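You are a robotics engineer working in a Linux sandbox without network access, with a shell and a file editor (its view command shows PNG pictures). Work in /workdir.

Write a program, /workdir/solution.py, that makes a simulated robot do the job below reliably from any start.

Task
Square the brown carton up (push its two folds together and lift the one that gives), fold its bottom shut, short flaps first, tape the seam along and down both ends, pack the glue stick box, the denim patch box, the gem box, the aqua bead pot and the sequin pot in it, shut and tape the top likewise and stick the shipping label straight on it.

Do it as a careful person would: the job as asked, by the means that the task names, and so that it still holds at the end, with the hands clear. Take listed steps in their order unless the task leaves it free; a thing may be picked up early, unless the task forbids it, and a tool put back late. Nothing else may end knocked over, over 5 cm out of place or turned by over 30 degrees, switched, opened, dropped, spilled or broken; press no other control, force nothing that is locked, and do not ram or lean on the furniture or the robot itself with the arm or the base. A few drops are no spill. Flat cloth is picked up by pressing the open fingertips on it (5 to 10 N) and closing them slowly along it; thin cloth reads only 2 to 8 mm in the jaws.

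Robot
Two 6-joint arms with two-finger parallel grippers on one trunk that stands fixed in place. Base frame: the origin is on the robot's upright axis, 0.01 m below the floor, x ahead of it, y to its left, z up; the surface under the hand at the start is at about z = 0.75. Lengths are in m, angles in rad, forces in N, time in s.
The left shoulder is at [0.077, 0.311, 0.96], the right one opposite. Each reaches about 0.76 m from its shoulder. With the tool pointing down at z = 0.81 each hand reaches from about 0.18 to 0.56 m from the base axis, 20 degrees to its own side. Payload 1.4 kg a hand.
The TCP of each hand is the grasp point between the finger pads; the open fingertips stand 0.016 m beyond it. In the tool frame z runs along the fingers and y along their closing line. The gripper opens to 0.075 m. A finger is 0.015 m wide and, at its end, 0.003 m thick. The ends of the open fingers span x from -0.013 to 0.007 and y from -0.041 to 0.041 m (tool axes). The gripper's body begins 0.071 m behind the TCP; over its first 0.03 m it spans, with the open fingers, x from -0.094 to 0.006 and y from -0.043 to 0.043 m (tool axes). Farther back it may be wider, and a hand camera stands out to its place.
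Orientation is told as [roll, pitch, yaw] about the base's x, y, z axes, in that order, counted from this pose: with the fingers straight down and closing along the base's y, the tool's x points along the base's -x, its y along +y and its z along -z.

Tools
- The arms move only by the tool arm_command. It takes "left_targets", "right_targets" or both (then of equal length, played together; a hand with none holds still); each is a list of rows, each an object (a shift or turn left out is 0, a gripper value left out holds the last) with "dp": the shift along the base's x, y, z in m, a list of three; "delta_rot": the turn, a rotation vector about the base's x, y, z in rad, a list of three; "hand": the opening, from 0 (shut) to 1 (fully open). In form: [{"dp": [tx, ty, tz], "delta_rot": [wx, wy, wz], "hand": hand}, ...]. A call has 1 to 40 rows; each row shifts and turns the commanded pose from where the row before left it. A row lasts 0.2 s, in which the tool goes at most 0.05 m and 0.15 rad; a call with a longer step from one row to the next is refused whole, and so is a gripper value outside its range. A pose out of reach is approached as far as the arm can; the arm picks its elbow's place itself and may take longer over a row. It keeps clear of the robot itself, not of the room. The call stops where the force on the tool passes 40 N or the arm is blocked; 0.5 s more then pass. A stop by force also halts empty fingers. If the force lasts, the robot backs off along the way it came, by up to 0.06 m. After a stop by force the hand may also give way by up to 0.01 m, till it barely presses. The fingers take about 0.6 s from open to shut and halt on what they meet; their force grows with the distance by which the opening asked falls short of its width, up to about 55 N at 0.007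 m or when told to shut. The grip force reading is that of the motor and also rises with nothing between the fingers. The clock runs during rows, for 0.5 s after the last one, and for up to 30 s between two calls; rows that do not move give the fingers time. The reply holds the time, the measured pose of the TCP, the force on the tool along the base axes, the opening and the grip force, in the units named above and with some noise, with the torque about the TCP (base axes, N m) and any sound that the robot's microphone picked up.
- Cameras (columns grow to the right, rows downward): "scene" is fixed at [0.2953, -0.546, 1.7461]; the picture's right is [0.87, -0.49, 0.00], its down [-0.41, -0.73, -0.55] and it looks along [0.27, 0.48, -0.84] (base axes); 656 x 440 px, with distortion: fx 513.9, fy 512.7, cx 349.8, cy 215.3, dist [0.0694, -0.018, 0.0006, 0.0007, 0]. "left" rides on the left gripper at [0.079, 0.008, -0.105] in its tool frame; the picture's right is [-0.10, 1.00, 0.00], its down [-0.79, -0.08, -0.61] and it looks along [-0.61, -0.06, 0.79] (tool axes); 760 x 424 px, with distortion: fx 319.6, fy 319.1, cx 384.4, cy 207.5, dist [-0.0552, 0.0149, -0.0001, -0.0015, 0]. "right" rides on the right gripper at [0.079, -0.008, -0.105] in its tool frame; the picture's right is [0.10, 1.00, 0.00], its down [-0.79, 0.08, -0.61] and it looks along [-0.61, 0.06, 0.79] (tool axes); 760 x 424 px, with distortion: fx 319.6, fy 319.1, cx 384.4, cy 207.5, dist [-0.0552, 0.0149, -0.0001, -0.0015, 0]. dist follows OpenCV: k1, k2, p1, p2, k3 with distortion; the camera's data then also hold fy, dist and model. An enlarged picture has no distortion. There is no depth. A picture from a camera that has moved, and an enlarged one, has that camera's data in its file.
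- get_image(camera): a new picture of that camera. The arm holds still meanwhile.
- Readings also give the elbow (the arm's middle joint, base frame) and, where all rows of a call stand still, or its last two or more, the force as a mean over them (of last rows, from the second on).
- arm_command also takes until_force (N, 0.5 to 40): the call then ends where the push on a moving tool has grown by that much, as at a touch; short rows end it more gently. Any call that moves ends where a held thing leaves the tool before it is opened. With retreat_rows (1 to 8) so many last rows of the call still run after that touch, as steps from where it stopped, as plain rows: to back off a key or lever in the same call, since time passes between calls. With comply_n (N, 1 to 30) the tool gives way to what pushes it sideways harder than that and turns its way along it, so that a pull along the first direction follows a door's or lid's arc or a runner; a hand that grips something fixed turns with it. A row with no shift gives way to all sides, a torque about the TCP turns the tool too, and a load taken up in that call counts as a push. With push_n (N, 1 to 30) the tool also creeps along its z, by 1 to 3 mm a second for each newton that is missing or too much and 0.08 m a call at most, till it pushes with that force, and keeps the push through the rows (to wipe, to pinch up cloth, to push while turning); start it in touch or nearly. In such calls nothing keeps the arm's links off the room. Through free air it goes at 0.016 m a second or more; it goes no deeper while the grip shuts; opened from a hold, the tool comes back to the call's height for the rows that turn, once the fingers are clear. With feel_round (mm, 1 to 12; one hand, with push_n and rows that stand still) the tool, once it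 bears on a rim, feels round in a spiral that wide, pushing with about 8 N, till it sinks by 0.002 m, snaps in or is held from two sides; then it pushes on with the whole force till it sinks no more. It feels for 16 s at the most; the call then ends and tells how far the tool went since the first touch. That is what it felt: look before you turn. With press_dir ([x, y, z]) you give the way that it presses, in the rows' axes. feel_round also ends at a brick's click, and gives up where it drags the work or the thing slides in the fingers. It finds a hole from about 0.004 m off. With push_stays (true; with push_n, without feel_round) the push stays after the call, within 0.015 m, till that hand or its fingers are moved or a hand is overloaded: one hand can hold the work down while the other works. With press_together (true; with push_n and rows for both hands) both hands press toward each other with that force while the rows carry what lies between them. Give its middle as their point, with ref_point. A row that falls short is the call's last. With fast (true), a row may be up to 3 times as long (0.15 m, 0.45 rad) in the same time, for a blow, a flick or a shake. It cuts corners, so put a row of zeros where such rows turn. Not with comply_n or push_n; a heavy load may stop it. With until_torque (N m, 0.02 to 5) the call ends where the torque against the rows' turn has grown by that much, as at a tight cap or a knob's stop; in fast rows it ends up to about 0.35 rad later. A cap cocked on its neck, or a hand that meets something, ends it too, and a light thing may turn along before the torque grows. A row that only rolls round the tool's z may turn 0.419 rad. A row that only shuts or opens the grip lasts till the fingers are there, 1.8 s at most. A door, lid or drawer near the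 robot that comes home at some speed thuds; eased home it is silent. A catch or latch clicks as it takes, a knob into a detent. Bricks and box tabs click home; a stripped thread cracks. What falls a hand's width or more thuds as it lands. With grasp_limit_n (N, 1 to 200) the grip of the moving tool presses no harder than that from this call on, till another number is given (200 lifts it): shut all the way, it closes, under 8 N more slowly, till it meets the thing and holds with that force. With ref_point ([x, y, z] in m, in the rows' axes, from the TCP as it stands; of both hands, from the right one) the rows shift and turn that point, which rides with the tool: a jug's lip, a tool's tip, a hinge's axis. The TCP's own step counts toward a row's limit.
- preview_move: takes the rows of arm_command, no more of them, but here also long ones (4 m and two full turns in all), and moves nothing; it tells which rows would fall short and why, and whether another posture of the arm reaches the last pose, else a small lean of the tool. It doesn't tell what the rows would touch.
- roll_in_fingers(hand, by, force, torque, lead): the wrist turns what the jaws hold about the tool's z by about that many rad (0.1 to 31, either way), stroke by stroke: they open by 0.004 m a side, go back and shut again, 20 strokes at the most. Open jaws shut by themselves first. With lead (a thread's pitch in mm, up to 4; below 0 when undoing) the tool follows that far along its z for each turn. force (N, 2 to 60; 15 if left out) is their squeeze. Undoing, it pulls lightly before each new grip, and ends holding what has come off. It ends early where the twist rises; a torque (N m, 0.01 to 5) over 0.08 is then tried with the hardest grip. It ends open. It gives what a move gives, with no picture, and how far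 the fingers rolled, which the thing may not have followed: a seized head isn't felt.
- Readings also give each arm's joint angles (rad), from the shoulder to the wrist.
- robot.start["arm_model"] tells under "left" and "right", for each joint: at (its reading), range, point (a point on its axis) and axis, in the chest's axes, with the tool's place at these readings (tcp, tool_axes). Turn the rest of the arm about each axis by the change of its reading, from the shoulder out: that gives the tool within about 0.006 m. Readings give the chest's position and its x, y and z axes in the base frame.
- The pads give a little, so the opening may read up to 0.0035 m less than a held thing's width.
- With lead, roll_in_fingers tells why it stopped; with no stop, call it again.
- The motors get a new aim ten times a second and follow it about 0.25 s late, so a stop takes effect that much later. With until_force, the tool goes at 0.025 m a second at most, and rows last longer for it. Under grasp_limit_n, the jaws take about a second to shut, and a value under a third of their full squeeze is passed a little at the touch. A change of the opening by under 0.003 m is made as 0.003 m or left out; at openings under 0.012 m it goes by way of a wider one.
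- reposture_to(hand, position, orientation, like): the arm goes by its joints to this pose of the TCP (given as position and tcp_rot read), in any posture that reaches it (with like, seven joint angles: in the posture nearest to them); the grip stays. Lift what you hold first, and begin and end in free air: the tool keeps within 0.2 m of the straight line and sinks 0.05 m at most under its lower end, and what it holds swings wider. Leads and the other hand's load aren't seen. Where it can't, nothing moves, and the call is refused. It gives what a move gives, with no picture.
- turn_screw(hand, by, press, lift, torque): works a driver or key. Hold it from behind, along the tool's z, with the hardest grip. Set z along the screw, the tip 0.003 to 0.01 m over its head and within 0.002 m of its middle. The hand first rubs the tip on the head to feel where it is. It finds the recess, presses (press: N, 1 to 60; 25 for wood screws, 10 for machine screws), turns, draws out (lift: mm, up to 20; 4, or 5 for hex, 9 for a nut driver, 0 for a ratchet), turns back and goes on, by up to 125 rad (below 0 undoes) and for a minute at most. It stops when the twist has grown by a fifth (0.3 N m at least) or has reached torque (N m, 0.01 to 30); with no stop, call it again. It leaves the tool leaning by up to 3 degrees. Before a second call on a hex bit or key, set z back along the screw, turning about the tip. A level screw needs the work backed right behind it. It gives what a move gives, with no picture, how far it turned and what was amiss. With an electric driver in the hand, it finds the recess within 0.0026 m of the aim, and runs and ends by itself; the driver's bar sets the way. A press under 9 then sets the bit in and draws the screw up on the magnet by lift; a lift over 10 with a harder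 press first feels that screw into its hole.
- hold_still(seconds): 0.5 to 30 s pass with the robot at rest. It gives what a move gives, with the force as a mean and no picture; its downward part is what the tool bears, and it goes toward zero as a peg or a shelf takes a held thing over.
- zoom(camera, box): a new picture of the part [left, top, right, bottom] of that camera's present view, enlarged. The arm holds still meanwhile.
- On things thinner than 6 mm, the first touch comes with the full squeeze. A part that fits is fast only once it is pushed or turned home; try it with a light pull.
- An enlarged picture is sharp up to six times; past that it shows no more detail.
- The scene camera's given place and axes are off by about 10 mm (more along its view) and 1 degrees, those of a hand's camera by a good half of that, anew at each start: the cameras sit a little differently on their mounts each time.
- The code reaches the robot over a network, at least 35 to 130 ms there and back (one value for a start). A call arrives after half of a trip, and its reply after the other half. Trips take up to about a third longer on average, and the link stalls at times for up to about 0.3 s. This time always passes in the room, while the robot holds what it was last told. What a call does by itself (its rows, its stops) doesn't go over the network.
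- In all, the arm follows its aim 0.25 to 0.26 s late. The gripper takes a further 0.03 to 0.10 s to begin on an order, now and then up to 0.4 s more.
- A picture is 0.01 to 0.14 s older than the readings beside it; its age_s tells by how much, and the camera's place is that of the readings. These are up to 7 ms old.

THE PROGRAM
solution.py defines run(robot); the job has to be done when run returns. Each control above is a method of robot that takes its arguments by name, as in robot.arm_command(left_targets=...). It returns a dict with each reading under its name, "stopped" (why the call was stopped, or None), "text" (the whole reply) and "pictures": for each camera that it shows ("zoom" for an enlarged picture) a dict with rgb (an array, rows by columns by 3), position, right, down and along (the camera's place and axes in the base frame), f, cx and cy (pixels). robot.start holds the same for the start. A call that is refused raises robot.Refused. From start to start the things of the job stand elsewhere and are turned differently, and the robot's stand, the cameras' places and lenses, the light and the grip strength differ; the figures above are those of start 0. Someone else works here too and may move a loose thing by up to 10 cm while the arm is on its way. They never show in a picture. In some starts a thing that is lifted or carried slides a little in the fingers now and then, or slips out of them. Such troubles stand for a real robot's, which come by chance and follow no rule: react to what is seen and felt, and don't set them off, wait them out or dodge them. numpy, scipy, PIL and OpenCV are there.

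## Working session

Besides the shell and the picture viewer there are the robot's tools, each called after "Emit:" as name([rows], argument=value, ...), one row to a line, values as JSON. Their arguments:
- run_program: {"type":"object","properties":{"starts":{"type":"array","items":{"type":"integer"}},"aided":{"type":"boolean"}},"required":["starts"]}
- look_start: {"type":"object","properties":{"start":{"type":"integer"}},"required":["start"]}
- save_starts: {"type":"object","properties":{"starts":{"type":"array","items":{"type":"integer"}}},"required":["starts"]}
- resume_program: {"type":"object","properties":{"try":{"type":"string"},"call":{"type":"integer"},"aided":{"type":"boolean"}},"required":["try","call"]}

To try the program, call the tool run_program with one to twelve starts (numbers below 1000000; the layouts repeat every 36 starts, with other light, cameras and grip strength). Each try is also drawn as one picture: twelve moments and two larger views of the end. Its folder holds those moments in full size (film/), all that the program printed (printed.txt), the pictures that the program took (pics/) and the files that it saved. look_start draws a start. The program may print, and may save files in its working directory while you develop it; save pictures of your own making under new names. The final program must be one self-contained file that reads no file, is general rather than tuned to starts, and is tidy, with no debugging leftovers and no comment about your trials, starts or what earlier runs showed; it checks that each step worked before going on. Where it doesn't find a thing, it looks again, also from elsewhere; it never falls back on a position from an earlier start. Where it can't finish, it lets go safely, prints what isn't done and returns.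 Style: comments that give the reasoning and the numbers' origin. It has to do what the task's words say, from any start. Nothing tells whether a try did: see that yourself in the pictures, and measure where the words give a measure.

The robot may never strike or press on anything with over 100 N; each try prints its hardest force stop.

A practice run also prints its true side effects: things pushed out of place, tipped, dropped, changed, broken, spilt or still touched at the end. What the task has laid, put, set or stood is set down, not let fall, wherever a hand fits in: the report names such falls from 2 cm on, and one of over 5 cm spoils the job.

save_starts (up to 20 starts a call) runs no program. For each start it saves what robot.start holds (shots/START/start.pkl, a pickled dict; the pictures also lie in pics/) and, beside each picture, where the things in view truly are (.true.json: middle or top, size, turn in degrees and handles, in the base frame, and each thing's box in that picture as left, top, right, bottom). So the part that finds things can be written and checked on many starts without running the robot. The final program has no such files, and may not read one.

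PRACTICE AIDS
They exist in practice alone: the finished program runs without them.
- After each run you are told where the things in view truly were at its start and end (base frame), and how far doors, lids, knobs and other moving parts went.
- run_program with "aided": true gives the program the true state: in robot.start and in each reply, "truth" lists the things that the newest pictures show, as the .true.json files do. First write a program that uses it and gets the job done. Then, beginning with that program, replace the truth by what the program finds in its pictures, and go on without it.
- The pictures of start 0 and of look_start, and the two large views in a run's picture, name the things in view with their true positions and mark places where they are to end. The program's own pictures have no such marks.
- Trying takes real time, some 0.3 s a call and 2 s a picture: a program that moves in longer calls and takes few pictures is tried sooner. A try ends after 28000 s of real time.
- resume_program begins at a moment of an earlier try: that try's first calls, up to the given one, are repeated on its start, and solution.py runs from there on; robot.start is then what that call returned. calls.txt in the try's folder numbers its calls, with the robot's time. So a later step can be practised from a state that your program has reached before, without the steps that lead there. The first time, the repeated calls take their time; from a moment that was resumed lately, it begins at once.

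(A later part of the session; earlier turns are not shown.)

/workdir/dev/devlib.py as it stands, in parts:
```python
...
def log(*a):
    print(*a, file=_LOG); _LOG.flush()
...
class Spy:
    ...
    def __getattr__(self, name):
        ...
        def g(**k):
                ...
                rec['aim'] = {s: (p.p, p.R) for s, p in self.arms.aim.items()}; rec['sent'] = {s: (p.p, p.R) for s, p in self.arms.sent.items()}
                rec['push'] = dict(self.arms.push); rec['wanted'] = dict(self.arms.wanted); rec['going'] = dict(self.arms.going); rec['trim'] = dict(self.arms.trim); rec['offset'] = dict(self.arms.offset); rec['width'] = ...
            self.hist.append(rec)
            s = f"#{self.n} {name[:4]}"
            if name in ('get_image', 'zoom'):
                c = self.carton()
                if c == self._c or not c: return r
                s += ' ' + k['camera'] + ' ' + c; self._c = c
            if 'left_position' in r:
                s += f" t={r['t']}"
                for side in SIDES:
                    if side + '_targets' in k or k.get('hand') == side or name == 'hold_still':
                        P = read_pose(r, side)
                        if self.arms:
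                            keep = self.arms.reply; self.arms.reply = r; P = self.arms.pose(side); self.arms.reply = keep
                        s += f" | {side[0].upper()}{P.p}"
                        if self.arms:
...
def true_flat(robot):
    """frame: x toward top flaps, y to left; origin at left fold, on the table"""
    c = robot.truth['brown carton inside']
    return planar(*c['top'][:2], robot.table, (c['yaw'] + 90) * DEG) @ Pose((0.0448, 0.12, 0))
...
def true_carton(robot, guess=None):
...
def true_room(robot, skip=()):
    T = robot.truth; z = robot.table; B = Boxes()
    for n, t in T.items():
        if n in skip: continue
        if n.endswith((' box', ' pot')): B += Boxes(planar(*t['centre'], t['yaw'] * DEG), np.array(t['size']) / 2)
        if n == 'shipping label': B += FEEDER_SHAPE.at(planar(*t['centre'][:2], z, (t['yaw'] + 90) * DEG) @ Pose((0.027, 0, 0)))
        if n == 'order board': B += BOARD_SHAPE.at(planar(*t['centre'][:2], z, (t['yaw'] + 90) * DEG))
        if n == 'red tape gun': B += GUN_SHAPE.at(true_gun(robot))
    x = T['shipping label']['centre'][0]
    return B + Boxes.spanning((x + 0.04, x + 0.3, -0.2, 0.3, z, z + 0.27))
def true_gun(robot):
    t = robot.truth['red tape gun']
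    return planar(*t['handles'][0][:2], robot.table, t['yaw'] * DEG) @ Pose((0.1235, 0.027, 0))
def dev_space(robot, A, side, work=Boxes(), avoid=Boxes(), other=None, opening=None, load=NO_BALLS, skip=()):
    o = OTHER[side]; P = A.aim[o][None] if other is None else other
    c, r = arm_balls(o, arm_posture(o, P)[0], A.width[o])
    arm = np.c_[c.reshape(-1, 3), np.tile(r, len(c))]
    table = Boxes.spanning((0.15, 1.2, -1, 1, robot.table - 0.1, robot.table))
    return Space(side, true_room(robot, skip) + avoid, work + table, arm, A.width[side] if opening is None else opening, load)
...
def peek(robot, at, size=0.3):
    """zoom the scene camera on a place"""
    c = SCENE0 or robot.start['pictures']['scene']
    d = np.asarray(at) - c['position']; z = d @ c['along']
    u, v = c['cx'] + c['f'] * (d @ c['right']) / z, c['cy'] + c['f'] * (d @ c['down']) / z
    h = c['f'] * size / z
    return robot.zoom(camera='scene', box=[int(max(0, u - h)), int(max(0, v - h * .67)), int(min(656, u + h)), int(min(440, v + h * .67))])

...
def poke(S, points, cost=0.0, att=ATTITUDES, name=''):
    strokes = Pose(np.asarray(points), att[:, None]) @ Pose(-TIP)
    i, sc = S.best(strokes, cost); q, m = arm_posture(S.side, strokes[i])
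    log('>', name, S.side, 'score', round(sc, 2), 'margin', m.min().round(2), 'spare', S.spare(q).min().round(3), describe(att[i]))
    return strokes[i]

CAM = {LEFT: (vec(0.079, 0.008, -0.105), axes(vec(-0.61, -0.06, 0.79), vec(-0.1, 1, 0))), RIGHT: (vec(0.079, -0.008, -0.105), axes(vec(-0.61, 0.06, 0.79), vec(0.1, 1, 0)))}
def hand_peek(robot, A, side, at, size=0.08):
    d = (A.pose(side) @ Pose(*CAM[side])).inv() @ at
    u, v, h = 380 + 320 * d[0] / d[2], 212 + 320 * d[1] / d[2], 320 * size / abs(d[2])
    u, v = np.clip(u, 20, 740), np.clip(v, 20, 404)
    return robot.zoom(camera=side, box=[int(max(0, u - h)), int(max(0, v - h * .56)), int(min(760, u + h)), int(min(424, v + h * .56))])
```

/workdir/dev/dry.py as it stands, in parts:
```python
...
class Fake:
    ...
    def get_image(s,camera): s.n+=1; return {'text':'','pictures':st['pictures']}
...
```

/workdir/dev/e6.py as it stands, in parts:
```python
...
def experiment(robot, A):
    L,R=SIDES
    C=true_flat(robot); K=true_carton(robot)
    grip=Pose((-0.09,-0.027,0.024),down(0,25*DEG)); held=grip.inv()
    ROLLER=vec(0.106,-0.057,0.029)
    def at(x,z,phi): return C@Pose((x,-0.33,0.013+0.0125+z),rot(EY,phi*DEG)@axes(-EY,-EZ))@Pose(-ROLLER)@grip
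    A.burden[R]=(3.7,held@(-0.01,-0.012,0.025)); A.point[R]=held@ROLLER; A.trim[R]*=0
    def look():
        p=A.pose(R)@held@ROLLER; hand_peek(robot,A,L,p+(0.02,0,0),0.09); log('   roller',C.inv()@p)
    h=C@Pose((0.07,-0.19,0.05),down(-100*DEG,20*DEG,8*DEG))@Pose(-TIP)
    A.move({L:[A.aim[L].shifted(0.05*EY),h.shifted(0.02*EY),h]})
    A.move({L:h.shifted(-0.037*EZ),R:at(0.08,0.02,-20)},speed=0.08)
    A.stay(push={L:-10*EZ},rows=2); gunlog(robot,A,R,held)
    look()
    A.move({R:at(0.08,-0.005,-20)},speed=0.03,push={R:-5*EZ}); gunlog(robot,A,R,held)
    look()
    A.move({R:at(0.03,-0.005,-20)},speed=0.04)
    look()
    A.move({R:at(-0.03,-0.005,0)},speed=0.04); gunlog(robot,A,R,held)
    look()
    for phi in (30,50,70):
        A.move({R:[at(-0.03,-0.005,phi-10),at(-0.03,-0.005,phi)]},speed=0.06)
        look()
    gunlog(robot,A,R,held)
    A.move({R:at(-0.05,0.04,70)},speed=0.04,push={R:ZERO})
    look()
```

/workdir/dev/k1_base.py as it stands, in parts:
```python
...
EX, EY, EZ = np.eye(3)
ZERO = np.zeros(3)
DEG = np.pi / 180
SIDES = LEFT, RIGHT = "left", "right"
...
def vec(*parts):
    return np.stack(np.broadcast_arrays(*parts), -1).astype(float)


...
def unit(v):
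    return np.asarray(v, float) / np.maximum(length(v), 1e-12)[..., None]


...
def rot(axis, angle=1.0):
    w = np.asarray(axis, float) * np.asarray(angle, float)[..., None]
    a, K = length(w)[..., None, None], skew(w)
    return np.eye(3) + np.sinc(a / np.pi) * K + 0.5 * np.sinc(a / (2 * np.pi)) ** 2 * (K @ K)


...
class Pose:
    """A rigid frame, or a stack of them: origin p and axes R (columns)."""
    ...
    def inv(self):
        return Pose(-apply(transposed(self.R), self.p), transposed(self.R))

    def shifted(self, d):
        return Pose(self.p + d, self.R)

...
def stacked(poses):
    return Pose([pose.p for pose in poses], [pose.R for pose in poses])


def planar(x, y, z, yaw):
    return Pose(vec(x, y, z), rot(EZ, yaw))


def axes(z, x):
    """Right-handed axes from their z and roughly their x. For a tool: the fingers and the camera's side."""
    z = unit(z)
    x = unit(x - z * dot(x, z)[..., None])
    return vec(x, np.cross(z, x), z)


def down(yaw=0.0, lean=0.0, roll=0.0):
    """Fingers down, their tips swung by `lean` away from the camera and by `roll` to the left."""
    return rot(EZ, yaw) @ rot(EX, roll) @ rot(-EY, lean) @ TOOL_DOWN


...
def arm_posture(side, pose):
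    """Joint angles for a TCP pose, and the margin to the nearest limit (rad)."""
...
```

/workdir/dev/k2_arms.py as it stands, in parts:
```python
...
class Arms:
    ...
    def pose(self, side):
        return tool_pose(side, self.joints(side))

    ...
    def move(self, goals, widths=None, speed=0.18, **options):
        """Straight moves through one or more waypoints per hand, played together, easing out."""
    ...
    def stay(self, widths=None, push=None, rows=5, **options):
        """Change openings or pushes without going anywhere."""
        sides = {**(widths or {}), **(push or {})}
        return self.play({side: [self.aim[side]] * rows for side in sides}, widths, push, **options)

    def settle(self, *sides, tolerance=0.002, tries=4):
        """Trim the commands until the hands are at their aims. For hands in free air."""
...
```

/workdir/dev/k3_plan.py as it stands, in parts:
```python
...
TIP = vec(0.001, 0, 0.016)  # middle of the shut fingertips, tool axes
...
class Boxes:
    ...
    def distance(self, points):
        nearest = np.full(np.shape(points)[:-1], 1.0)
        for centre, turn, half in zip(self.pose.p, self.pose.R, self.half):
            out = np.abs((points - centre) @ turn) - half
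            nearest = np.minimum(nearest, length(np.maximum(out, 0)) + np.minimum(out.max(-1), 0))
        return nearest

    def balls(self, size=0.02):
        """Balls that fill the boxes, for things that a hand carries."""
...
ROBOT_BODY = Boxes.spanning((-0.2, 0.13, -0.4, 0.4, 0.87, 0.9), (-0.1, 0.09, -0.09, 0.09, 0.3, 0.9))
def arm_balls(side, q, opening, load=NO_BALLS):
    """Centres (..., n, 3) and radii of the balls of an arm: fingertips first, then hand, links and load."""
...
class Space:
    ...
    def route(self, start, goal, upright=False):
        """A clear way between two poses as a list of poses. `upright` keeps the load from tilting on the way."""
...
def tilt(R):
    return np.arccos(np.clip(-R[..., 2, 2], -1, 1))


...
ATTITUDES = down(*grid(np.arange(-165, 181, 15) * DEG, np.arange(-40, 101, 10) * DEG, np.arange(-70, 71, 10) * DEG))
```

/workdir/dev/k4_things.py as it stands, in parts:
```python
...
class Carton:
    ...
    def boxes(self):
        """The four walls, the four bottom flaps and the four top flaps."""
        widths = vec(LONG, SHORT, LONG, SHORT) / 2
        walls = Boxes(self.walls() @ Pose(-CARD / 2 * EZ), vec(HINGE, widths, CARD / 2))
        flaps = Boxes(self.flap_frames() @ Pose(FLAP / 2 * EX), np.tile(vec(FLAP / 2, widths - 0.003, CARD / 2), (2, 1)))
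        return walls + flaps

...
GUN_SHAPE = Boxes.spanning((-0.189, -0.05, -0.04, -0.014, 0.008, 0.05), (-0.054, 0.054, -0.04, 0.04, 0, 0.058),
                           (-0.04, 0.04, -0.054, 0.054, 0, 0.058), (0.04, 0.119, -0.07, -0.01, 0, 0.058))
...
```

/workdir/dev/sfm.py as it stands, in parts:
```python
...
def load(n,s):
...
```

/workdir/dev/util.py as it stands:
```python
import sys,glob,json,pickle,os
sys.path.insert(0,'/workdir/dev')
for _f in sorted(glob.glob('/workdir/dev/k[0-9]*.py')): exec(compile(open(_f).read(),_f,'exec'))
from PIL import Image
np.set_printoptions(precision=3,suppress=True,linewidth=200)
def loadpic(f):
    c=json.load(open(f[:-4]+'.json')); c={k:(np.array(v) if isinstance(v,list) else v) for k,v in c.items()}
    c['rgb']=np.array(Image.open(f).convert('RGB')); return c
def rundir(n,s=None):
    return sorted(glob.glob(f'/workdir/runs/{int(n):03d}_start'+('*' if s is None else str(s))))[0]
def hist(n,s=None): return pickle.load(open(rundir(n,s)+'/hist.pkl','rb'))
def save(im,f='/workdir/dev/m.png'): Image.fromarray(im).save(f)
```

```bash
cd /workdir && python3 - <<'EOF'
s=open('dev/e6.py').read()
a=s.index("    h=C@Pose"); b=s.index("    A.move({L:h.shifted(-0.037")
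s=s[:a]+'''    pt=C@(0.07,-0.2,0.013); d=(Pose(pt,ATTITUDES)@Pose(-TIP)@Pose(*CAM[L])).inv()@(C@(0.02,-0.33,0.03)); d=unit(d)
    cost=10*np.maximum(d[:,1]-0.2,0)+5*d[:,0]**2+0.5*tilt(ATTITUDES)**2
    others=stacked([at(0.08,0,-20),at(-0.03,0,0),at(-0.03,0,70)])
    h=poke(dev_space(robot,A,L,work=K.boxes(),other=others),[pt+0.037*EZ,pt],cost+(ATTITUDES[:,2,1]/0.2)**2)[0]
    A.move({L:[A.aim[L].shifted(0.03*EY),h]})
'''+s[b:]
open('dev/e6.py','w').write(s)
EOF
dev/B e6.py 28 027 16
```

```text
resume 027_start28 16
['return self.play({side: p[leg].toward(p[leg + 1], share) for side, p in points.items()}, widths, **options)', 'goal = {side: self._lead(side, path[min(i, len(path) - 1)], pushes[side][i])', 'raise Failed(f"the {side} hand can\'t reach {np.round(goal.p, 3)}")', "Failed: the right hand can't reach [ 0.535 -0.184  0.949]"]
>  left score 0.63 margin 0.25 spare 0.007 z[ 0.17 -0.62 -0.77] cam[-0.2   0.74 -0.64]
dry calls 10 worst margin (np.float64(0.225), 1, 'left', array([ 0.557, -0.032,  0.802]))
```

```bash
cd /workdir && sed -i 's/at(0.08,/at(0.02,/g; s/at(0.03,/at(-0.031,/g; s/at(-0.03,/at(-0.08,/g; s/at(-0.05,/at(-0.10,/g; s/,-20)/,0)/g; s/(0.02,-0.33,0.03)/(-0.03,-0.33,0.03)/; s/pt=C@(0.07,/pt=C@(0.04,/' dev/e6.py && dev/B e6.py 28 027 16
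```

```text
resume 027_start28 16
['return self.play({side: p[leg].toward(p[leg + 1], share) for side, p in points.items()}, widths, **options)', 'goal = {side: self._lead(side, path[min(i, len(path) - 1)], pushes[side][i])', 'raise Failed(f"the {side} hand can\'t reach {np.round(goal.p, 3)}")', "Failed: the right hand can't reach [ 0.507 -0.183  0.941]"]
>  left score 0.49 margin 0.24 spare 0.016 z[ 0.   -0.64 -0.77] cam[-0.    0.77 -0.64]
dry calls 10 worst margin (np.float64(0.009), 2, 'right', array([ 0.539, -0.172,  1.01 ]))
```

```bash
cd /workdir && cat > /tmp/t.py <<'EOF'
exec(open('/workdir/dev/util.py').read())
ROLLER=vec(0.106,-0.057,0.029)
keys=[(-0.137,-0.045,range(0,91,10)),(-0.133,0.009,range(-40,41,10)),(-0.11,0.0125,range(-60,31,10)),(0,0.0125,range(-70,31,10)),(0.12,0.0125,range(-70,31,10)),(0.137,-0.05,range(-80,-49,10)),(0.15,-0.05,(-25,))]
def score(grip,x,y,yaw,top):
    B=planar(x,y,top,yaw)[...,None]  # x = travel
    out=[]
    for s,z,ps in keys:
        P=B@Pose((s,0,z),rot(-EY,np.array(ps)*DEG)@axes(EY,-EZ))@Pose(-ROLLER)@grip
        q,m=arm_posture(RIGHT,P); c,r=arm_balls(RIGHT,q,0.02); d=(ROBOT_BODY.distance(c)-r).min(-1)
        out.append(np.minimum(m,(d-0.005)*15).max(-1))
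    return np.min(out,0),np.argmin(out,0)
yaws=np.arange(-180,180,10)
for name,grip in [(f'yaw{yw} lean{l}',Pose((-0.085,-0.027,0.024),down(yw*DEG,l*DEG))) for yw,l in ((0,15),(0,30),(0,45),(180,0),(180,-25))]:
  for top in (0.85,0.936):
    print(name,top)
    for x in (0.33,0.40,0.47):
        s=f'  x{x}: '
        for y in (-0.15,-0.05,0.05):
            m,k=score(grip,x,y,yaws*DEG,top); ok=yaws[m>0.12]
            s+=f'| y{y} best {m.max():.2f}@{yaws[m.argmax()]} k{k[m.argmax()]} ok {((ok+90)%360-90).min() if len(ok) else ""}..{((ok+90)%360-90).max() if len(ok) else ""} '
        print(s)
EOF
python3 /tmp/t.py
```

```text
yaw0 lean15 0.85Traceback (most recent call last):
  File "/tmp/t.py", line 19, in <module>
    m,k=score(grip,x,y,yaws*DEG,top); ok=yaws[m>0.12]
        ~~~~~^^^^^^^^^^^^^^^^^^^^^^^
  File "/tmp/t.py", line 8, in score
    P=B@Pose((s,0,z),rot(-EY,np.array(ps)*DEG)@axes(EY,-EZ))@Pose(-ROLLER)@grip
      ~^~~~~~~~~~~~~~~~~~~~~~~~~~~~~~~~~~~~~~~~~~~~~~~~~~~~~
  File "/workdir/dev/k1_base.py", line 82, in __matmul__
    return Pose(self @ other.p, self.R @ other.R)
                ~~~~~^~~~~~~~~
  File "/workdir/dev/k1_base.py", line 83, in __matmul__
    return self.p + apply(self.R, other)
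                    ~~~~~^^^^^^^^^^^^^^^
  File "/workdir/dev/k1_base.py", line 43, in apply
    return np.einsum("...ij,...j->...i", matrix, np.asarray(v, float))
           ~~~~~~~~~^^^^^^^^^^^^^^^^^^^^^^^^^^^^^^^^^^^^^^^^^^^^^^^^^^
    return c_einsum(*operands, **kwargs)
ValueError: operands could not be broadcast together with remapped shapes [original->remapped]: (36,3,3,3)->(36,3,3,3) (10,3)->(10,newaxis,3) 
```

```bash
cd /workdir && sed -i 's/\[...,None\]  #/[:,None]  #/' /tmp/t.py && python3 /tmp/t.py
```

```text
yaw0 lean15 0.85
  x0.33: | y-0.15 best -0.59@-170 k5 ok .. | y-0.05 best -0.34@-160 k5 ok .. | y0.05 best -0.34@-160 k5 ok .. 
  x0.4: | y-0.15 best -0.06@-180 k5 ok .. | y-0.05 best -0.46@-170 k0 ok .. | y0.05 best -0.34@-170 k6 ok .. 
  x0.47: | y-0.15 best -0.20@170 k5 ok .. | y-0.05 best -0.44@170 k6 ok .. | y0.05 best -0.59@170 k0 ok .. 
yaw0 lean15 0.936
  x0.33: | y-0.15 best -0.36@-180 k5 ok .. | y-0.05 best -0.14@-170 k6 ok .. | y0.05 best -0.46@-170 k6 ok .. 
  x0.4: | y-0.15 best -0.20@170 k6 ok .. | y-0.05 best -0.34@-180 k6 ok .. | y0.05 best -0.50@-180 k6 ok .. 
  x0.47: | y-0.15 best -0.42@160 k6 ok .. | y-0.05 best -0.44@170 k6 ok .. | y0.05 best -0.59@170 k0 ok .. 
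yaw0 lean30 0.85
  x0.33: | y-0.15 best -0.40@-160 k0 ok .. | y-0.05 best -0.27@-160 k5 ok .. | y0.05 best -0.39@-170 k6 ok .. 
  x0.4: | y-0.15 best -0.15@-180 k5 ok .. | y-0.05 best -0.24@-180 k6 ok .. | y0.05 best -0.44@-180 k6 ok .. 
  x0.47: | y-0.15 best -0.34@160 k6 ok .. | y-0.05 best -0.36@170 k6 ok .. | y0.05 best -0.50@170 k6 ok .. 
yaw0 lean30 0.936
  x0.33: | y-0.15 best -0.37@-180 k5 ok .. | y-0.05 best -0.19@-170 k5 ok .. | y0.05 best -0.39@-170 k6 ok .. 
  x0.4: | y-0.15 best -0.20@170 k5 ok .. | y-0.05 best -0.49@170 k6 ok .. | y0.05 best -0.60@170 k6 ok .. 
  x0.47: | y-0.15 best -0.37@160 k0 ok .. | y-0.05 best -0.54@160 k6 ok .. | y0.05 best -0.63@160 k6 ok .. 
yaw0 lean45 0.85
  x0.33: | y-0.15 best -0.04@-180 k5 ok .. | y-0.05 best -0.58@-160 k5 ok .. | y0.05 best -0.43@-170 k6 ok .. 
  x0.4: | y-0.15 best -0.46@-180 k5 ok .. | y-0.05 best -0.33@-180 k5 ok .. | y0.05 best -0.68@170 k6 ok .. 
  x0.47: | y-0.15 best -0.37@160 k6 ok .. | y-0.05 best -0.59@160 k6 ok .. | y0.05 best -0.71@160 k6 ok .. 
yaw0 lean45 0.936
  x0.33: | y-0.15 best -0.15@-180 k5 ok .. | y-0.05 best -0.57@-170 k0 ok .. | y0.05 best -0.67@-180 k6 ok .. 
  x0.4: | y-0.15 best -0.55@170 k0 ok .. | y-0.05 best -0.56@170 k6 ok .. | y0.05 best -0.68@170 k6 ok .. 
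  x0.47: | y-0.15 best -0.62@150 k6 ok .. | y-0.05 best -0.79@150 k6 ok .. | y0.05 best -0.88@150 k6 ok .. 
yaw180 lean0 0.85
  x0.33: | y-0.15 best 0.15@100 k0 ok 100..100 | y-0.05 best 0.05@100 k0 ok .. | y0.05 best -0.16@-170 k5 ok .. 
  x0.4: | y-0.15 best 0.33@100 k0 ok 90..120 | y-0.05 best 0.32@110 k5 ok 90..130 | y0.05 best 0.32@110 k5 ok 110..130 
  x0.47: | y-0.15 best 0.48@100 k0 ok 80..130 | y-0.05 best 0.50@110 k0 ok 90..140 | y0.05 best 0.43@120 k5 ok 110..160 
yaw180 lean0 0.936
  x0.33: | y-0.15 best 0.45@130 k6 ok 80..150 | y-0.05 best 0.60@140 k5 ok 90..170 | y0.05 best 0.67@140 k5 ok 110..180 
  x0.4: | y-0.15 best 0.61@120 k5 ok 70..150 | y-0.05 best 0.65@130 k5 ok 90..160 | y0.05 best 0.72@130 k5 ok 110..180 
  x0.47: | y-0.15 best 0.69@110 k5 ok 80..150 | y-0.05 best 0.76@120 k5 ok 100..170 | y0.05 best 0.85@130 k5 ok 120..170 
yaw180 lean-25 0.85
  x0.33: | y-0.15 best 0.02@100 k5 ok .. | y-0.05 best -0.05@130 k5 ok .. | y0.05 best -0.05@130 k5 ok .. 
  x0.4: | y-0.15 best 0.33@110 k5 ok 100..110 | y-0.05 best 0.30@110 k5 ok 110..110 | y0.05 best -0.05@130 k5 ok .. 
  x0.47: | y-0.15 best 0.63@130 k5 ok 100..150 | y-0.05 best 0.58@130 k5 ok 110..160 | y0.05 best 0.55@130 k5 ok 130..160 
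yaw180 lean-25 0.936
  x0.33: | y-0.15 best 0.36@160 k5 ok 110..170 | y-0.05 best 0.53@170 k5 ok 120..180 | y0.05 best 0.65@170 k0 ok 130..180 
  x0.4: | y-0.15 best 0.55@150 k5 ok 100..160 | y-0.05 best 0.64@150 k5 ok 120..160 | y0.05 best 0.66@150 k5 ok 130..160 
  x0.47: | y-0.15 best 0.63@130 k5 ok 100..140 | y-0.05 best 0.70@140 k0 ok 120..150 | y0.05 best 0.59@140 k0 ok 130..140 
```

```bash
cd /workdir
cat > /tmp/t.py <<'EOF'
exec(open('/workdir/dev/util.py').read())
def proj(c,P):
    d=P-c['position']; z=d@c['along']; x=d@c['right']/z; y=d@c['down']/z; r=x*x+y*y
    k=c.get('dist',np.zeros(5)); s=1+k[0]*r+k[1]*r*r
    return np.where((z>0)&(r<2.5),c['cx']+c['f']*x*s,-9).astype('f4'),(c['cy']+c['f']*y*s).astype('f4')
tiles=[]
for s in range(36):
    T={}
    for f in glob.glob(f'shots/{s}/pics/*.true.json'):
        d=json.load(open(f))
        for t in (d if isinstance(d,list) else d.get('things',d)): T[t['name']]=t
    X,Y=np.meshgrid(np.arange(1.0,0.1,-0.006),np.arange(0.95,-0.95,-0.006),indexing='ij'); P=vec(X,Y,0.742)
    im=np.zeros(X.shape+(3,),'u1')
    for cam in ('scene','left','right'):
        c=loadpic(glob.glob(f'shots/{s}/pics/*{cam}.png')[0]); u,v=proj(c,P); h,w=c['rgb'].shape[:2]
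        o=cv2.remap(c['rgb'],u,v,1); m=(u>0)&(u<w-1)&(v>0)&(v<h-1)&((o.max(-1)>75)|(im.max(-1)==0)); im[m]=o[m]
    cv2.putText(im,str(s),(2,12),0,0.4,(255,0,0)); tiles.append(im)
save(np.vstack([np.hstack(tiles[i:i+6]) for i in range(0,36,6)]))
EOF
python3 /tmp/t.py
```

```text
(no output)
```

View /workdir/dev/m.png

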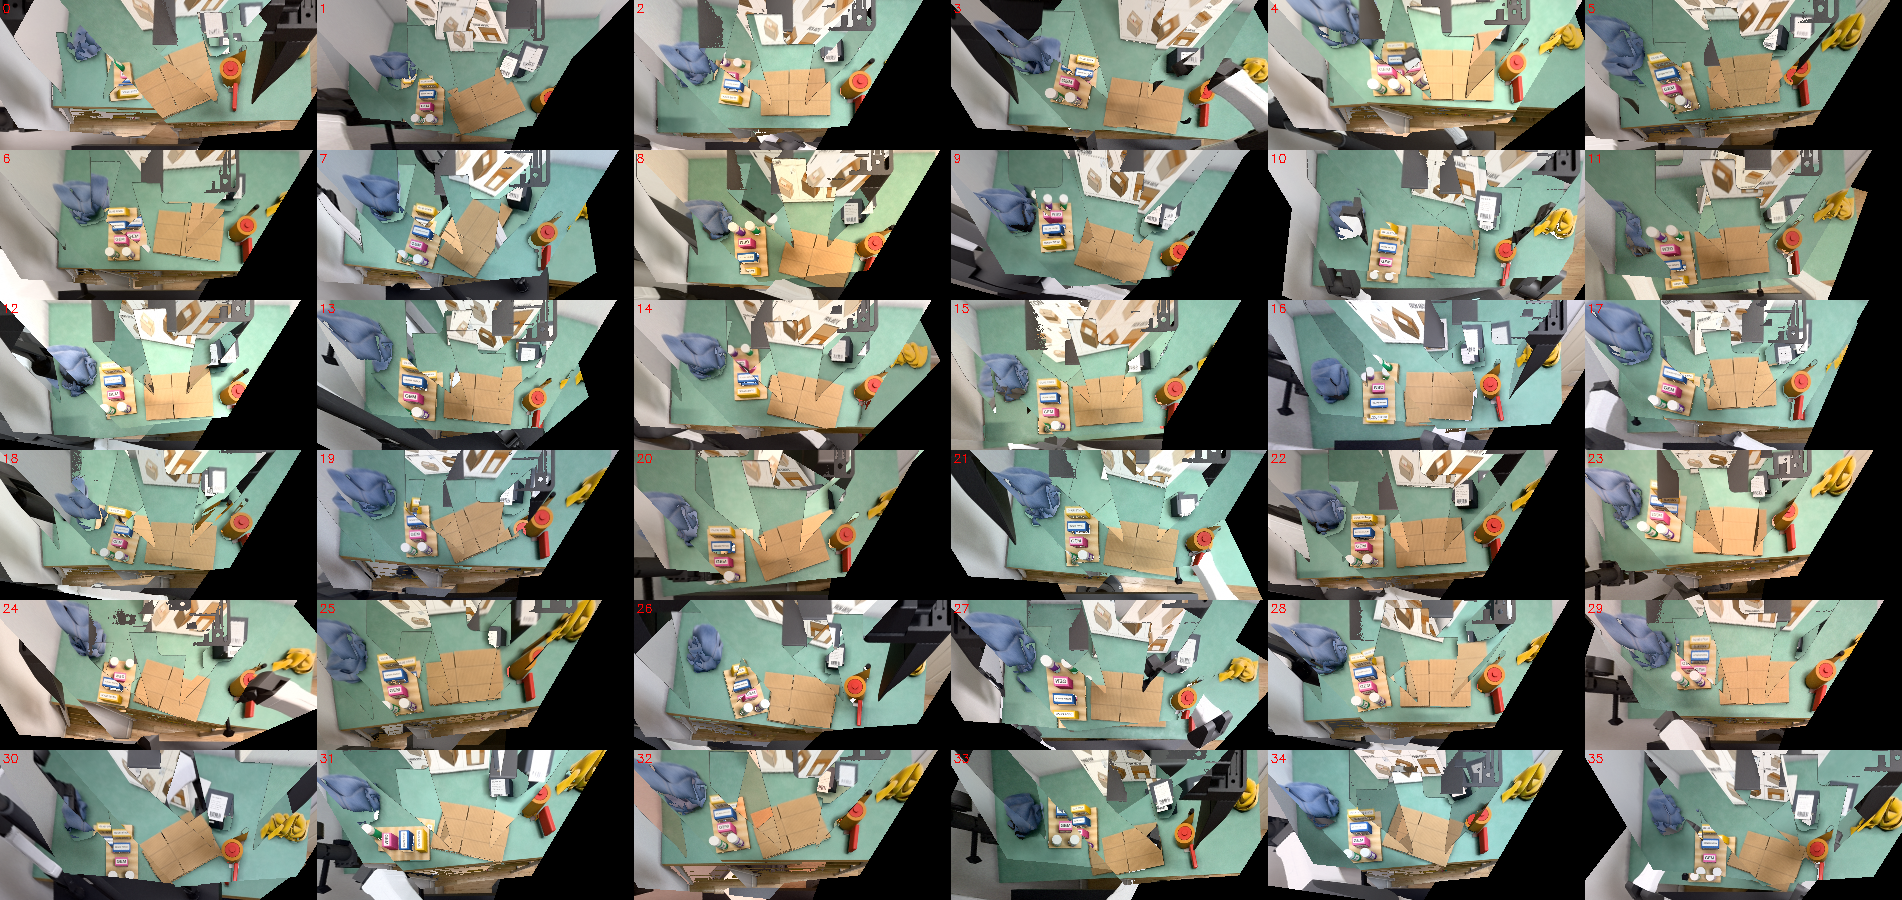

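```bash
cd /workdir && cat > dev/g.py <<'EOF'
ROLLER=vec(0.106,-0.057,0.029)
GRIP=Pose((-0.078,-0.027,0.024),down(np.pi,0)); HELD=GRIP.inv(); GUNCOM=vec(-0.01,-0.012,0.025)
def gunlog(robot,A,held=HELD):
    t=robot.truth['red tape gun']; G=A.pose(RIGHT)@held
    if 'red tape gun' in robot.seen: log('   gun handle err',np.round(1000*(G.inv()@t['handles'][0]-(-0.1235,-0.027,0.029))),'centre err',np.round(1000*(G.inv()@t['centre']-(-0.03,-0.009,0.029))),'tilt',t['tilt'],[n for n in robot.seen if 'tape' in n and 'gun' not in n])
def take_gun(robot,A,G,grip,avoid):
    R=RIGHT; g=G@grip
    A.move({R:dev_space(robot,A,R,avoid=avoid,opening=0.05).route(A.aim[R],g@Pose(-0.06*EZ))},{R:0.05})
    A.move({R:g},speed=0.06); A.settle(R)
    A.stay({R:0},rows=1); A.burden[R]=(3.7,grip.inv()@GUNCOM)
    A.move({R:g.shifted(0.04*EZ)},speed=0.06); gunlog(robot,A,grip.inv())
def put_gun(robot,A,G,grip):
    R=RIGHT; g=G@grip
    A.move({R:g},speed=0.05); A.burden[R]=(0,ZERO); A.stay(push={R:ZERO},rows=2)
    A.stay({R:0.05},rows=1); A.move({R:g@Pose(-0.06*EZ)},speed=0.1)
def park_gun(robot,A,K,at=(0.39,-0.45)):
    R=RIGHT; G=true_gun(robot); grip=Pose((-0.09,-0.027,0.024),down(0,25*DEG))
    take_gun(robot,A,G,grip,K.boxes())
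    P=planar(*at,robot.table,-110*DEG)@Pose((0.085,0.027,0))
    A.move({R:(P@grip).shifted(0.04*EZ)},speed=0.1)
    put_gun(robot,A,P,grip)
    return P
EOF
cat > dev/e6.py <<'EOF'
def experiment(robot, A):
    L,R=SIDES
    C=true_flat(robot); K=true_carton(robot)
    def sp(side,**k): return dev_space(robot,A,side,**k)
    P=park_gun(robot,A,K)
    robot.get_image(camera=R)
    if 'DRY' in globals(): robot.truth['red tape gun'].update(handles=[P@(-0.1235,-0.027,0.029)],yaw=-110)
    take_gun(robot,A,true_gun(robot),GRIP,K.boxes())
    def at(u,z,phi): return C@Pose((0,-u,0.013+0.0125+z),rot(EX,phi*DEG)@axes(-EX,-EZ))@Pose(-ROLLER)@GRIP
    A.move({R:sp(R,avoid=K.boxes(),load=GUN_SHAPE.at(HELD).balls(),skip=('red tape gun',)).route(A.aim[R],at(0.39,0.03,0))},speed=0.1)
    A.point[R]=HELD@ROLLER
    def look():
        p=A.pose(R)@HELD@ROLLER; peek(robot,p+(0,-0.02,0),0.1); log('   roller',C.inv()@p)
    pt=C@(-0.03,-0.1,0.012); d=unit((Pose(pt,ATTITUDES)@Pose(-TIP)@Pose(*CAM[L])).inv()@(C@(0,-0.33,0.03)))
    cost=10*np.maximum(d[:,1]-0.2,0)+5*d[:,0]**2+0.5*tilt(ATTITUDES)**2
    h=poke(sp(L,work=K.boxes(),other=at(0.27,0,0)[None]),[pt+0.037*EZ,pt],cost+(ATTITUDES[:,2,1]/0.05)**2)
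    A.move({L:sp(L,avoid=K.boxes()).route(A.aim[L],h[0])})
    A.move({L:h[1]},speed=0.08)
    A.stay(push={L:-12*EZ},rows=2); gunlog(robot,A)
    look()
    A.move({R:at(0.39,-0.003,0)},speed=0.03,push={R:-5*EZ}); gunlog(robot,A)
    A.move({R:at(0.33,-0.003,0)},speed=0.04)
    look()
    A.move({R:at(0.27,-0.003,0)},speed=0.04); gunlog(robot,A)
    look()
    for phi in (30,50,70):
        A.move({R:[at(0.27,-0.003,phi-10),at(0.27,-0.003,phi)]},speed=0.06)
    look()
    gunlog(robot,A)
    A.move({R:at(0.26,0.05,50)},speed=0.04,push={R:ZERO})
    look(); hand_peek(robot,A,L,C@(0,-0.3,0.04),0.12)
EOF
dev/B g.py,e6.py 28
```

```text
['return self.play({side: p[leg].toward(p[leg + 1], share) for side, p in points.items()}, widths, **options)', 'goal = {side: self._lead(side, path[min(i, len(path) - 1)], pushes[side][i])', 'raise Failed(f"the {side} hand can\'t reach {np.round(goal.p, 3)}")', "Failed: the right hand can't reach [ 0.494 -0.254  0.907]"]
>  left score 0.31 margin 0.9 spare 0.018 z[ 0.   -0.64 -0.77] cam[-0.    0.77 -0.64]
dry calls 33 worst margin (np.float64(0.005), 33, 'right', array([ 0.487, -0.244,  0.893]))
```

```bash
cd /workdir && sed -i 's/C@Pose((0,-u,0.013/C@Pose((0.085,-u+0.06,0.013/; s/pt=C@(-0.03,-0.1,0.012)/pt=C@(0.03,-0.06,0.011)/; s/(C@(0,-0.33,0.03))/(C@(0.08,-0.27,0.03))/; s/C@(0,-0.3,0.04)/C@(0.08,-0.25,0.04)/' dev/e6.py && dev/B g.py,e6.py 28
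```

```text
['return self.play({side: p[leg].toward(p[leg + 1], share) for side, p in points.items()}, widths, **options)', 'goal = {side: self._lead(side, path[min(i, len(path) - 1)], pushes[side][i])', 'raise Failed(f"the {side} hand can\'t reach {np.round(goal.p, 3)}")', "Failed: the right hand can't reach [ 0.579 -0.234  0.856]"]
>  left score 0.25 margin 0.96 spare 0.012 z[ 0.17 -0.62 -0.77] cam[-0.2   0.74 -0.64]
dry calls 34 worst margin (np.float64(0.005), 34, 'right', array([ 0.576, -0.227,  0.847]))
```

```bash
cd /workdir && sed -i 's/down(np.pi,0))/down(np.pi,-20*DEG))/; s/GRIP=Pose((-0.078/GRIP=Pose((-0.08/' dev/g.py && dev/B g.py,e6.py 28
```

```text
>  left score 0.25 margin 0.96 spare 0.012 z[ 0.17 -0.62 -0.77] cam[-0.2   0.74 -0.64]
dry calls 39 worst margin (np.float64(0.077), 35, 'right', array([ 0.577, -0.253,  0.797]))
```

Emit:
run_program(starts=[28], aided=true)

```text
start 28: the program ran to its end; ended at 69 s after 39 calls; force stops 0; side effects: order carton left is still touched; order tape gun is still touched; picture: runs/028_start28/film.png
truly, at the start (base frame, m): brown carton middle [0.493, 0.022, 0.75], turned -91.0 degrees; glue stick box middle [0.617, 0.331, 0.768], turned -80.0 degrees; brown carton inside top [0.449, 0.023, 0.836], turned -91.0 degrees; denim patch box middle [0.538, 0.317, 0.767], turned -80.0 degrees; gem box middle [0.458, 0.303, 0.769], turned -80.0 degrees; aqua bead pot middle [0.373, 0.334, 0.775], turned -80.0 degrees; sequin pot middle [0.389, 0.245, 0.775], turned -80.0 degrees; shipping label middle [0.673, -0.267, 0.823], turned -87.0 degrees; brown carton back bottom flap middle [0.396, -0.145, 0.76], turned to 0.0 degrees (shut 90.0, open 0.0); brown carton front bottom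 flap middle [0.4, 0.024, 0.75], turned to 0.0 degrees (shut 90.0, open 0.0); brown carton right bottom flap middle [0.399, -0.181, 0.753], turned to -0.0 degrees (shut 90.0, open 0.0); brown carton left bottom flap middle [0.404, 0.059, 0.757], turned to 0.0 degrees (shut 90.0, open 0.0); brown carton back wall middle [0.49, -0.147, 0.76], turned to 178.0 degrees (shut 90.0, open 0.0); brown carton right wall middle [0.489, -0.183, 0.753], turned to 2.0 degrees (shut 90.0, open 0.0); brown carton left wall middle [0.494, 0.057, 0.757], turned to 2.0 degrees (shut 90.0, open 0.0); brown carton back top flap middle [0.583, -0.15, 0.76], turned to 0.0 degrees (shut 90.0, open 0.0)
truly, at the end (base frame, m): brown carton middle [0.49, 0.027, 0.75], turned -90.0 degrees; glue stick box middle [0.617, 0.331, 0.768], turned -80.0 degrees; brown carton inside top [0.445, 0.026, 0.836], turned -90.0 degrees; denim patch box middle [0.538, 0.317, 0.767], turned -80.0 degrees; gem box middle [0.458, 0.303, 0.769], turned -80.0 degrees; aqua bead pot middle [0.373, 0.334, 0.775], turned -80.0 degrees; sequin pot middle [0.389, 0.245, 0.775], turned -80.0 degrees; shipping label middle [0.673, -0.267, 0.823], turned -87.0 degrees; brown carton left wall middle [0.49, 0.062, 0.757], turned to 2.0 degrees (shut 90.0, open 0.0); brown carton left top flap middle [0.58, 0.063, 0.757], turned to 0.0 degrees (shut 90.0, open 0.0); red tape gun middle [0.567, -0.18, 0.872], turned 106.0 degrees; brown carton front top flap middle [0.584, 0.027, 0.75], turned to 0.0 degrees (shut 90.0, open 0.0); brown carton left bottom flap middle [0.4, 0.061, 0.757], turned to 0.0 degrees (shut 90.0, open 0.0); brown carton front bottom flap middle [0.396, 0.026, 0.75], turned to 0.0 degrees (shut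 90.0, open 0.0); brown carton right top flap middle [0.582, -0.178, 0.753], turned to -0.1 degrees (shut 90.0, open 0.0); brown carton back top flap middle [0.585, -0.142, 0.759], turned to 0.4 degrees (shut 90.0, open 0.0)
truly, parts that move: brown carton back bottom flap turns from 90 (shut) to 0 (open) degrees: 0 at the start, 0 to 0 on the way, 0 at the end; brown carton front bottom flap turns from 90 (shut) to 0 (open) degrees: 0 at the start, 0 to 0 on the way, 0 at the end; brown carton right bottom flap turns from 90 (shut) to 0 (open) degrees: -0 at the start, -0 to -0 on the way, -0 at the end; brown carton left bottom flap turns from 90 (shut) to 0 (open) degrees: 0 at the start, 0 to 0 on the way, 0 at the end; brown carton back wall turns from 90 (shut) to 0 (open) degrees: 178 at the start, 178 to 178 on the way, 178 at the end; brown carton right wall turns from 90 (shut) to 0 (open) degrees: 2 at the start, 2 to 2 on the way, 2 at the end; brown carton left wall turns from 90 (shut) to 0 (open) degrees: 2 at the start, 2 to 2 on the way, 2 at the end; brown carton back top flap turns from 90 (shut) to 0 (open) degrees: 0 at the start, 0 to 0.5 on the way, 0.4 at the end
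```

```bash
cd /workdir && dev/L "" 4 420 | sed -E 's/ arm_ t=[0-9.]+//'
```

```text
runs/028_start28
#1 | R[ 0.361 -0.403  0.822] e[-6 -1 -4] r[0 1 0] F[1 0 3] w50.2 C[0.493, 0.022, 0.75] y-91 t0 W=2.0
#2 | R[ 0.391 -0.398  0.77 ] e[-1  2 -2] r[1 0 0] F[-6  0  3] w50.2
#3 | R[ 0.392 -0.4    0.77 ] e[ 0  0 -2] r[0 0 0] F[-3 -1 -1] w50.2
#4 | R[ 0.392 -0.401  0.77 ] e[ 0 -1 -2] r[ 0  0 -1] F[ 0  0 -6] w50.2
#5 | R[ 0.393 -0.4    0.774] e[1 0 2] r[0 0 1] F[ 0  1 -4] w50.2
#6 | R[ 0.392 -0.399  0.774] e[0 1 2] r[0 0 1] F[-3  1 -2] w50.2
#7 | R[ 0.393 -0.4    0.775] e[1 0 3] r[0 0 0] F[-3  1  0] w21.8
#8 | R[ 0.388 -0.398  0.811] e[-4  2 -1] r[0 1 0] F[ -1  -1 -10] w21.8
   gun handle err [-0.  5. -2.] centre err [ 0.  5. -3.] tilt 1 []
#9 | R[ 0.388 -0.443  0.809] e[-4  2 -3] r[1 1 1] F[-8  3 -4] w21.8
#10 | R[ 0.389 -0.45   0.774] e[-3 -4  2] r[-1  1  0] F[0 1 2] w21.8
#11 | R[ 0.389 -0.451  0.774] e[-3 -6  2] r[-2  1  0] F[3 0 5] w21.8
#12 | R[ 0.389 -0.446  0.772] e[-3 -1  0] r[0 1 0] F[1 0 4] w49.8
#13 | R[ 0.4   -0.422  0.826] e[ 0  0 -1] r[0 0 0] F[-1 -2 -5] w49.8
#15 | R[ 0.395 -0.43   0.825] e[-4  1 -3] r[0 1 0] F[-3 -1  2] w49.8
#16 | R[ 0.391 -0.45   0.77 ] e[-1  1 -2] r[0 0 0] F[1 1 3] w49.8
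#17 | R[ 0.392 -0.451  0.768] e[-1  0 -4] r[0 0 0] F[4 0 0] w49.8
#18 | R[ 0.388 -0.45   0.769] e[-4  1 -3] r[0 1 0] F[ 0 -1 -3] w49.8
#19 | R[ 0.393 -0.452  0.774] e[ 1 -1  2] r[-1  0 -1] F[ 0  0 -4] w49.8
#20 | R[ 0.393 -0.453  0.774] e[ 1 -2  2] r[-1  0 -1] F[ 3  1 -3] w49.8
#21 | R[ 0.391 -0.452  0.774] e[-1 -1  2] r[-1  0 -1] F[ 2  0 -1] w21.8
#22 | R[ 0.39  -0.451  0.811] e[-2  0 -1] r[ 0  0 -1] F[  0   1 -10] w21.8
   gun handle err [-0.  2. -2.] centre err [-1.  2. -2.] tilt 0 []
#23 | R[ 0.577 -0.22   0.982] e[-3  0 -7] r[0 1 0] F[-1  1  1] w21.8 C[0.492, 0.026, 0.75] y-90 t0 W=2.0
>  left score 0.25 margin 0.96 spare 0.012 z[ 0.17 -0.62 -0.77] cam[-0.2   0.74 -0.64]
#24 | L[0.522 0.09  0.805] e[-1  0 -4] r[1 0 0] F[-11   2   1] w74.9
#25 | L[0.521 0.09  0.77 ] e[-2 -1 -2] r[0 0 0] F[0 0 4] w74.9
#26 | L[0.521 0.09  0.767] e[-2 -1 -5] r[ 0  0 -1] F[-4  0 13] w74.9
   gun handle err [ 3. -8. -6.] centre err [ 2. -9. -7.] tilt 89 []
   roller [ 0.08  -0.33   0.048]
#28 | R[ 0.583 -0.219  0.969] e[ 3  0 12] r[ 1 -2  0] F[0 1 9] w21.8 C[0.491, 0.026, 0.75] y-90 t0 W=2.0
   gun handle err [ 4. -8. -5.] centre err [ 5. -8. -4.] tilt 91 []
#29 | R[ 0.587 -0.162  0.969] e[ 6 -3 12] r[ 1 -2 -1] F[-8 -6  2] w21.8
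   roller [ 0.099 -0.27   0.035]
#31 | R[ 0.587 -0.102  0.969] e[ 6 -3 12] r[ 1 -2 -1] F[-8 -7  3] w21.8
   gun handle err [ 4. -8. -4.] centre err [ 4. -9. -3.] tilt 91 []
   roller [ 0.098 -0.21   0.035]
#33 | R[ 0.585 -0.193  0.924] e[ 5 -5  7] r[ 0 -1 -2] F[1 0 6] w21.8
#34 | R[ 0.589 -0.237  0.893] e[ 9 -6 26] r[-1 -5  0] F[-1 -1 10] w21.8
#35 | R[ 0.599 -0.272  0.871] e[ 20 -17  65] r[  0 -12  -3] F[-3 -1 18] w21.8 C[0.49, 0.027, 0.75] y-90 t0 W=2.0
   roller [ 0.121 -0.227  0.088]
   gun handle err [ 18.  -9. -15.] centre err [15. -9.  6.] tilt 97 []
#37 | R[ 0.579 -0.221  0.914] e[-1  0 -6] r[-1  1  0] F[ -1  -1 -10] w21.8
   roller [ 0.082 -0.201  0.068]
real time 101
```

View /workdir/dev/m.png

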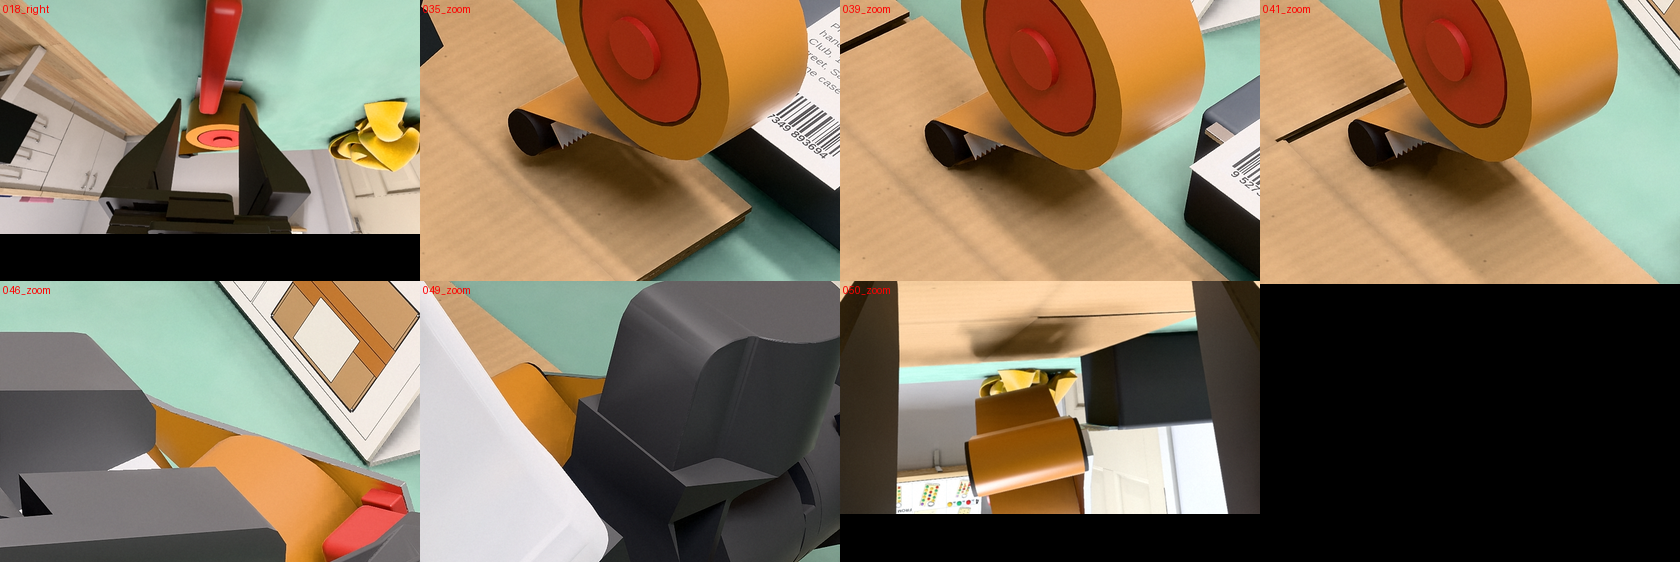

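```bash
cd /workdir && python3 - <<'EOF'
from PIL import Image
import numpy as np
d='runs/028_start28/pics/'
ims=[Image.open(d+f).convert('RGB') for f in ('035_zoom.png','039_zoom.png','041_zoom.png')]
print(ims[0].size)
w,h=ims[0].size
Image.fromarray(np.hstack([np.array(i.crop((int(w*.15),int(h*.25),int(w*.55),int(h*.72))).resize((540,425),Image.LANCZOS)) for i in ims])).save('dev/m.png')
EOF
grep -il -E "tape" runs/028_start28/*.txt; python3 - <<'EOF'
import pickle
H=pickle.load(open('/workdir/runs/028_start28/hist.pkl','rb'))
print(set(k for h in H for k in h)); print(set(t['name'] for h in H for t in h.get('truth') or [] if 'carton' not in t['name']))
EOF
```

```text
(656, 444)
{'right_ft_force', 'left_ft_force', 'sent', 'left_mean force', 'left_moment', 'call', 'point', '5.30 times; it has an f, cx and cy of its own', 'stopped', '5.26 times; it has an f, cx and cy of its own', 'width', 'chest axes', '5.22 times; it has an f, cx and cy of its own', "left joints allow a turn about the tool's z of", 'offset', 't', 'text', 'left_joint angles', 'right_mean force', 'aim', 'taken', 'burden', 'push', 'right_gripper_width', 'right_grasp_force', 'left_tcp_rot', 'left_grasp_force', 'right_joint angles', "right joints allow a turn about the tool's z of", 'truth', 'left_position', '5.47 times; it has an f, cx and cy of its own', 'left_elbow', 'right_tcp_rot', 'right_elbow', 'trim', 'wanted', 'going', '4.92 times; it has an f, cx and cy of its own', 'left_gripper_width', 'right_position', '3.15 times; it has an f, cx and cy of its own', 'right_moment', 'chest position', 'n'}
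{'glue stick box', 'sequin pot', 'red tape gun', 'denim patch box', 'gem box', 'shipping label', 'aqua bead pot', 'yellow backdrop cloth', 'label feeder', 'order board'}
```

View /workdir/dev/m.png

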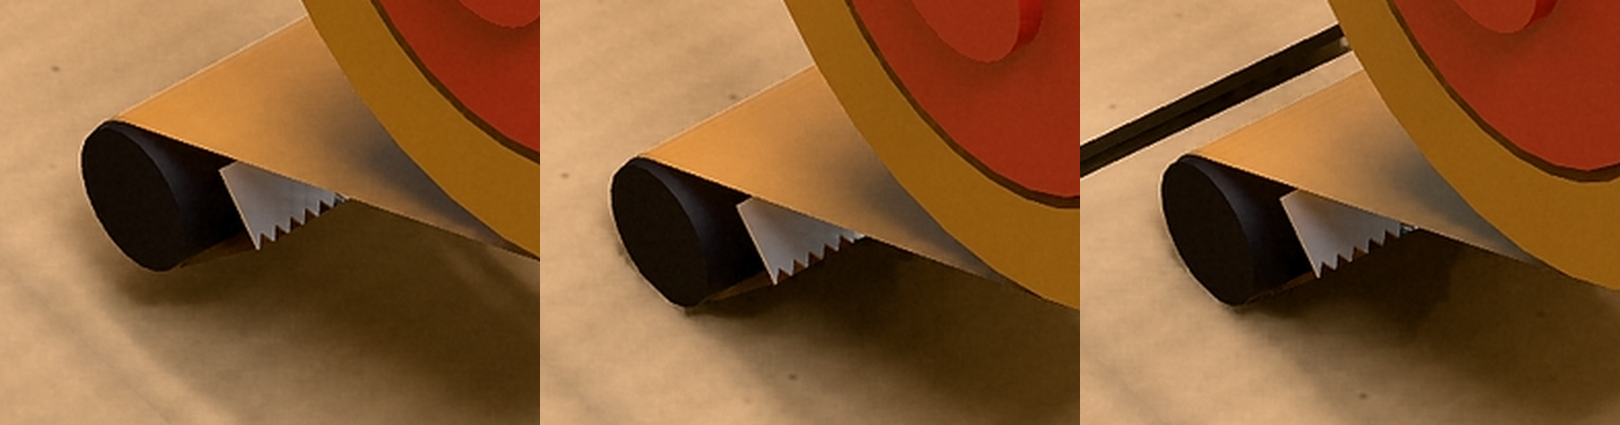

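```bash
cd /workdir && cat > dev/e6.py <<'EOF'
def experiment(robot, A):
    L,R=SIDES
    C=true_flat(robot); K=true_carton(robot)
    def at(u,z,phi,t=0): return C@Pose((0.075,-u,0.013+0.0125+z),rot(EY,t*DEG)@rot(EX,phi*DEG)@axes(-EX,-EZ))@Pose(-ROLLER)@GRIP
    def look():
        p=A.pose(R)@HELD@ROLLER; peek(robot,p+(0,-0.01,0),0.07); log('   roller',C.inv()@p)
    u=0.39
    for phi,t,f in ((0,5,4),(-30,1,4),(-30,1,12),(-55,1,8)):
        A.move({R:at(u,0.02,phi,t)},speed=0.08,push={R:ZERO})
        A.move({R:at(u,0.005,phi,t)},speed=0.03,push={R:-f*EZ}); gunlog(robot,A)
        if phi>-40 and f==4: hand_peek(robot,A,L,C@(0.075,-u,0.02),0.08)
        u-=0.03
        A.move({R:at(u,0.005,phi,t)},speed=0.03)
        look()
EOF
dev/B g.py,e6.py 28 028 27
```

```text
resume 028_start28 27
dry calls 18 worst margin (np.float64(0.48), 15, 'right', array([ 0.575, -0.007,  0.951]))
```

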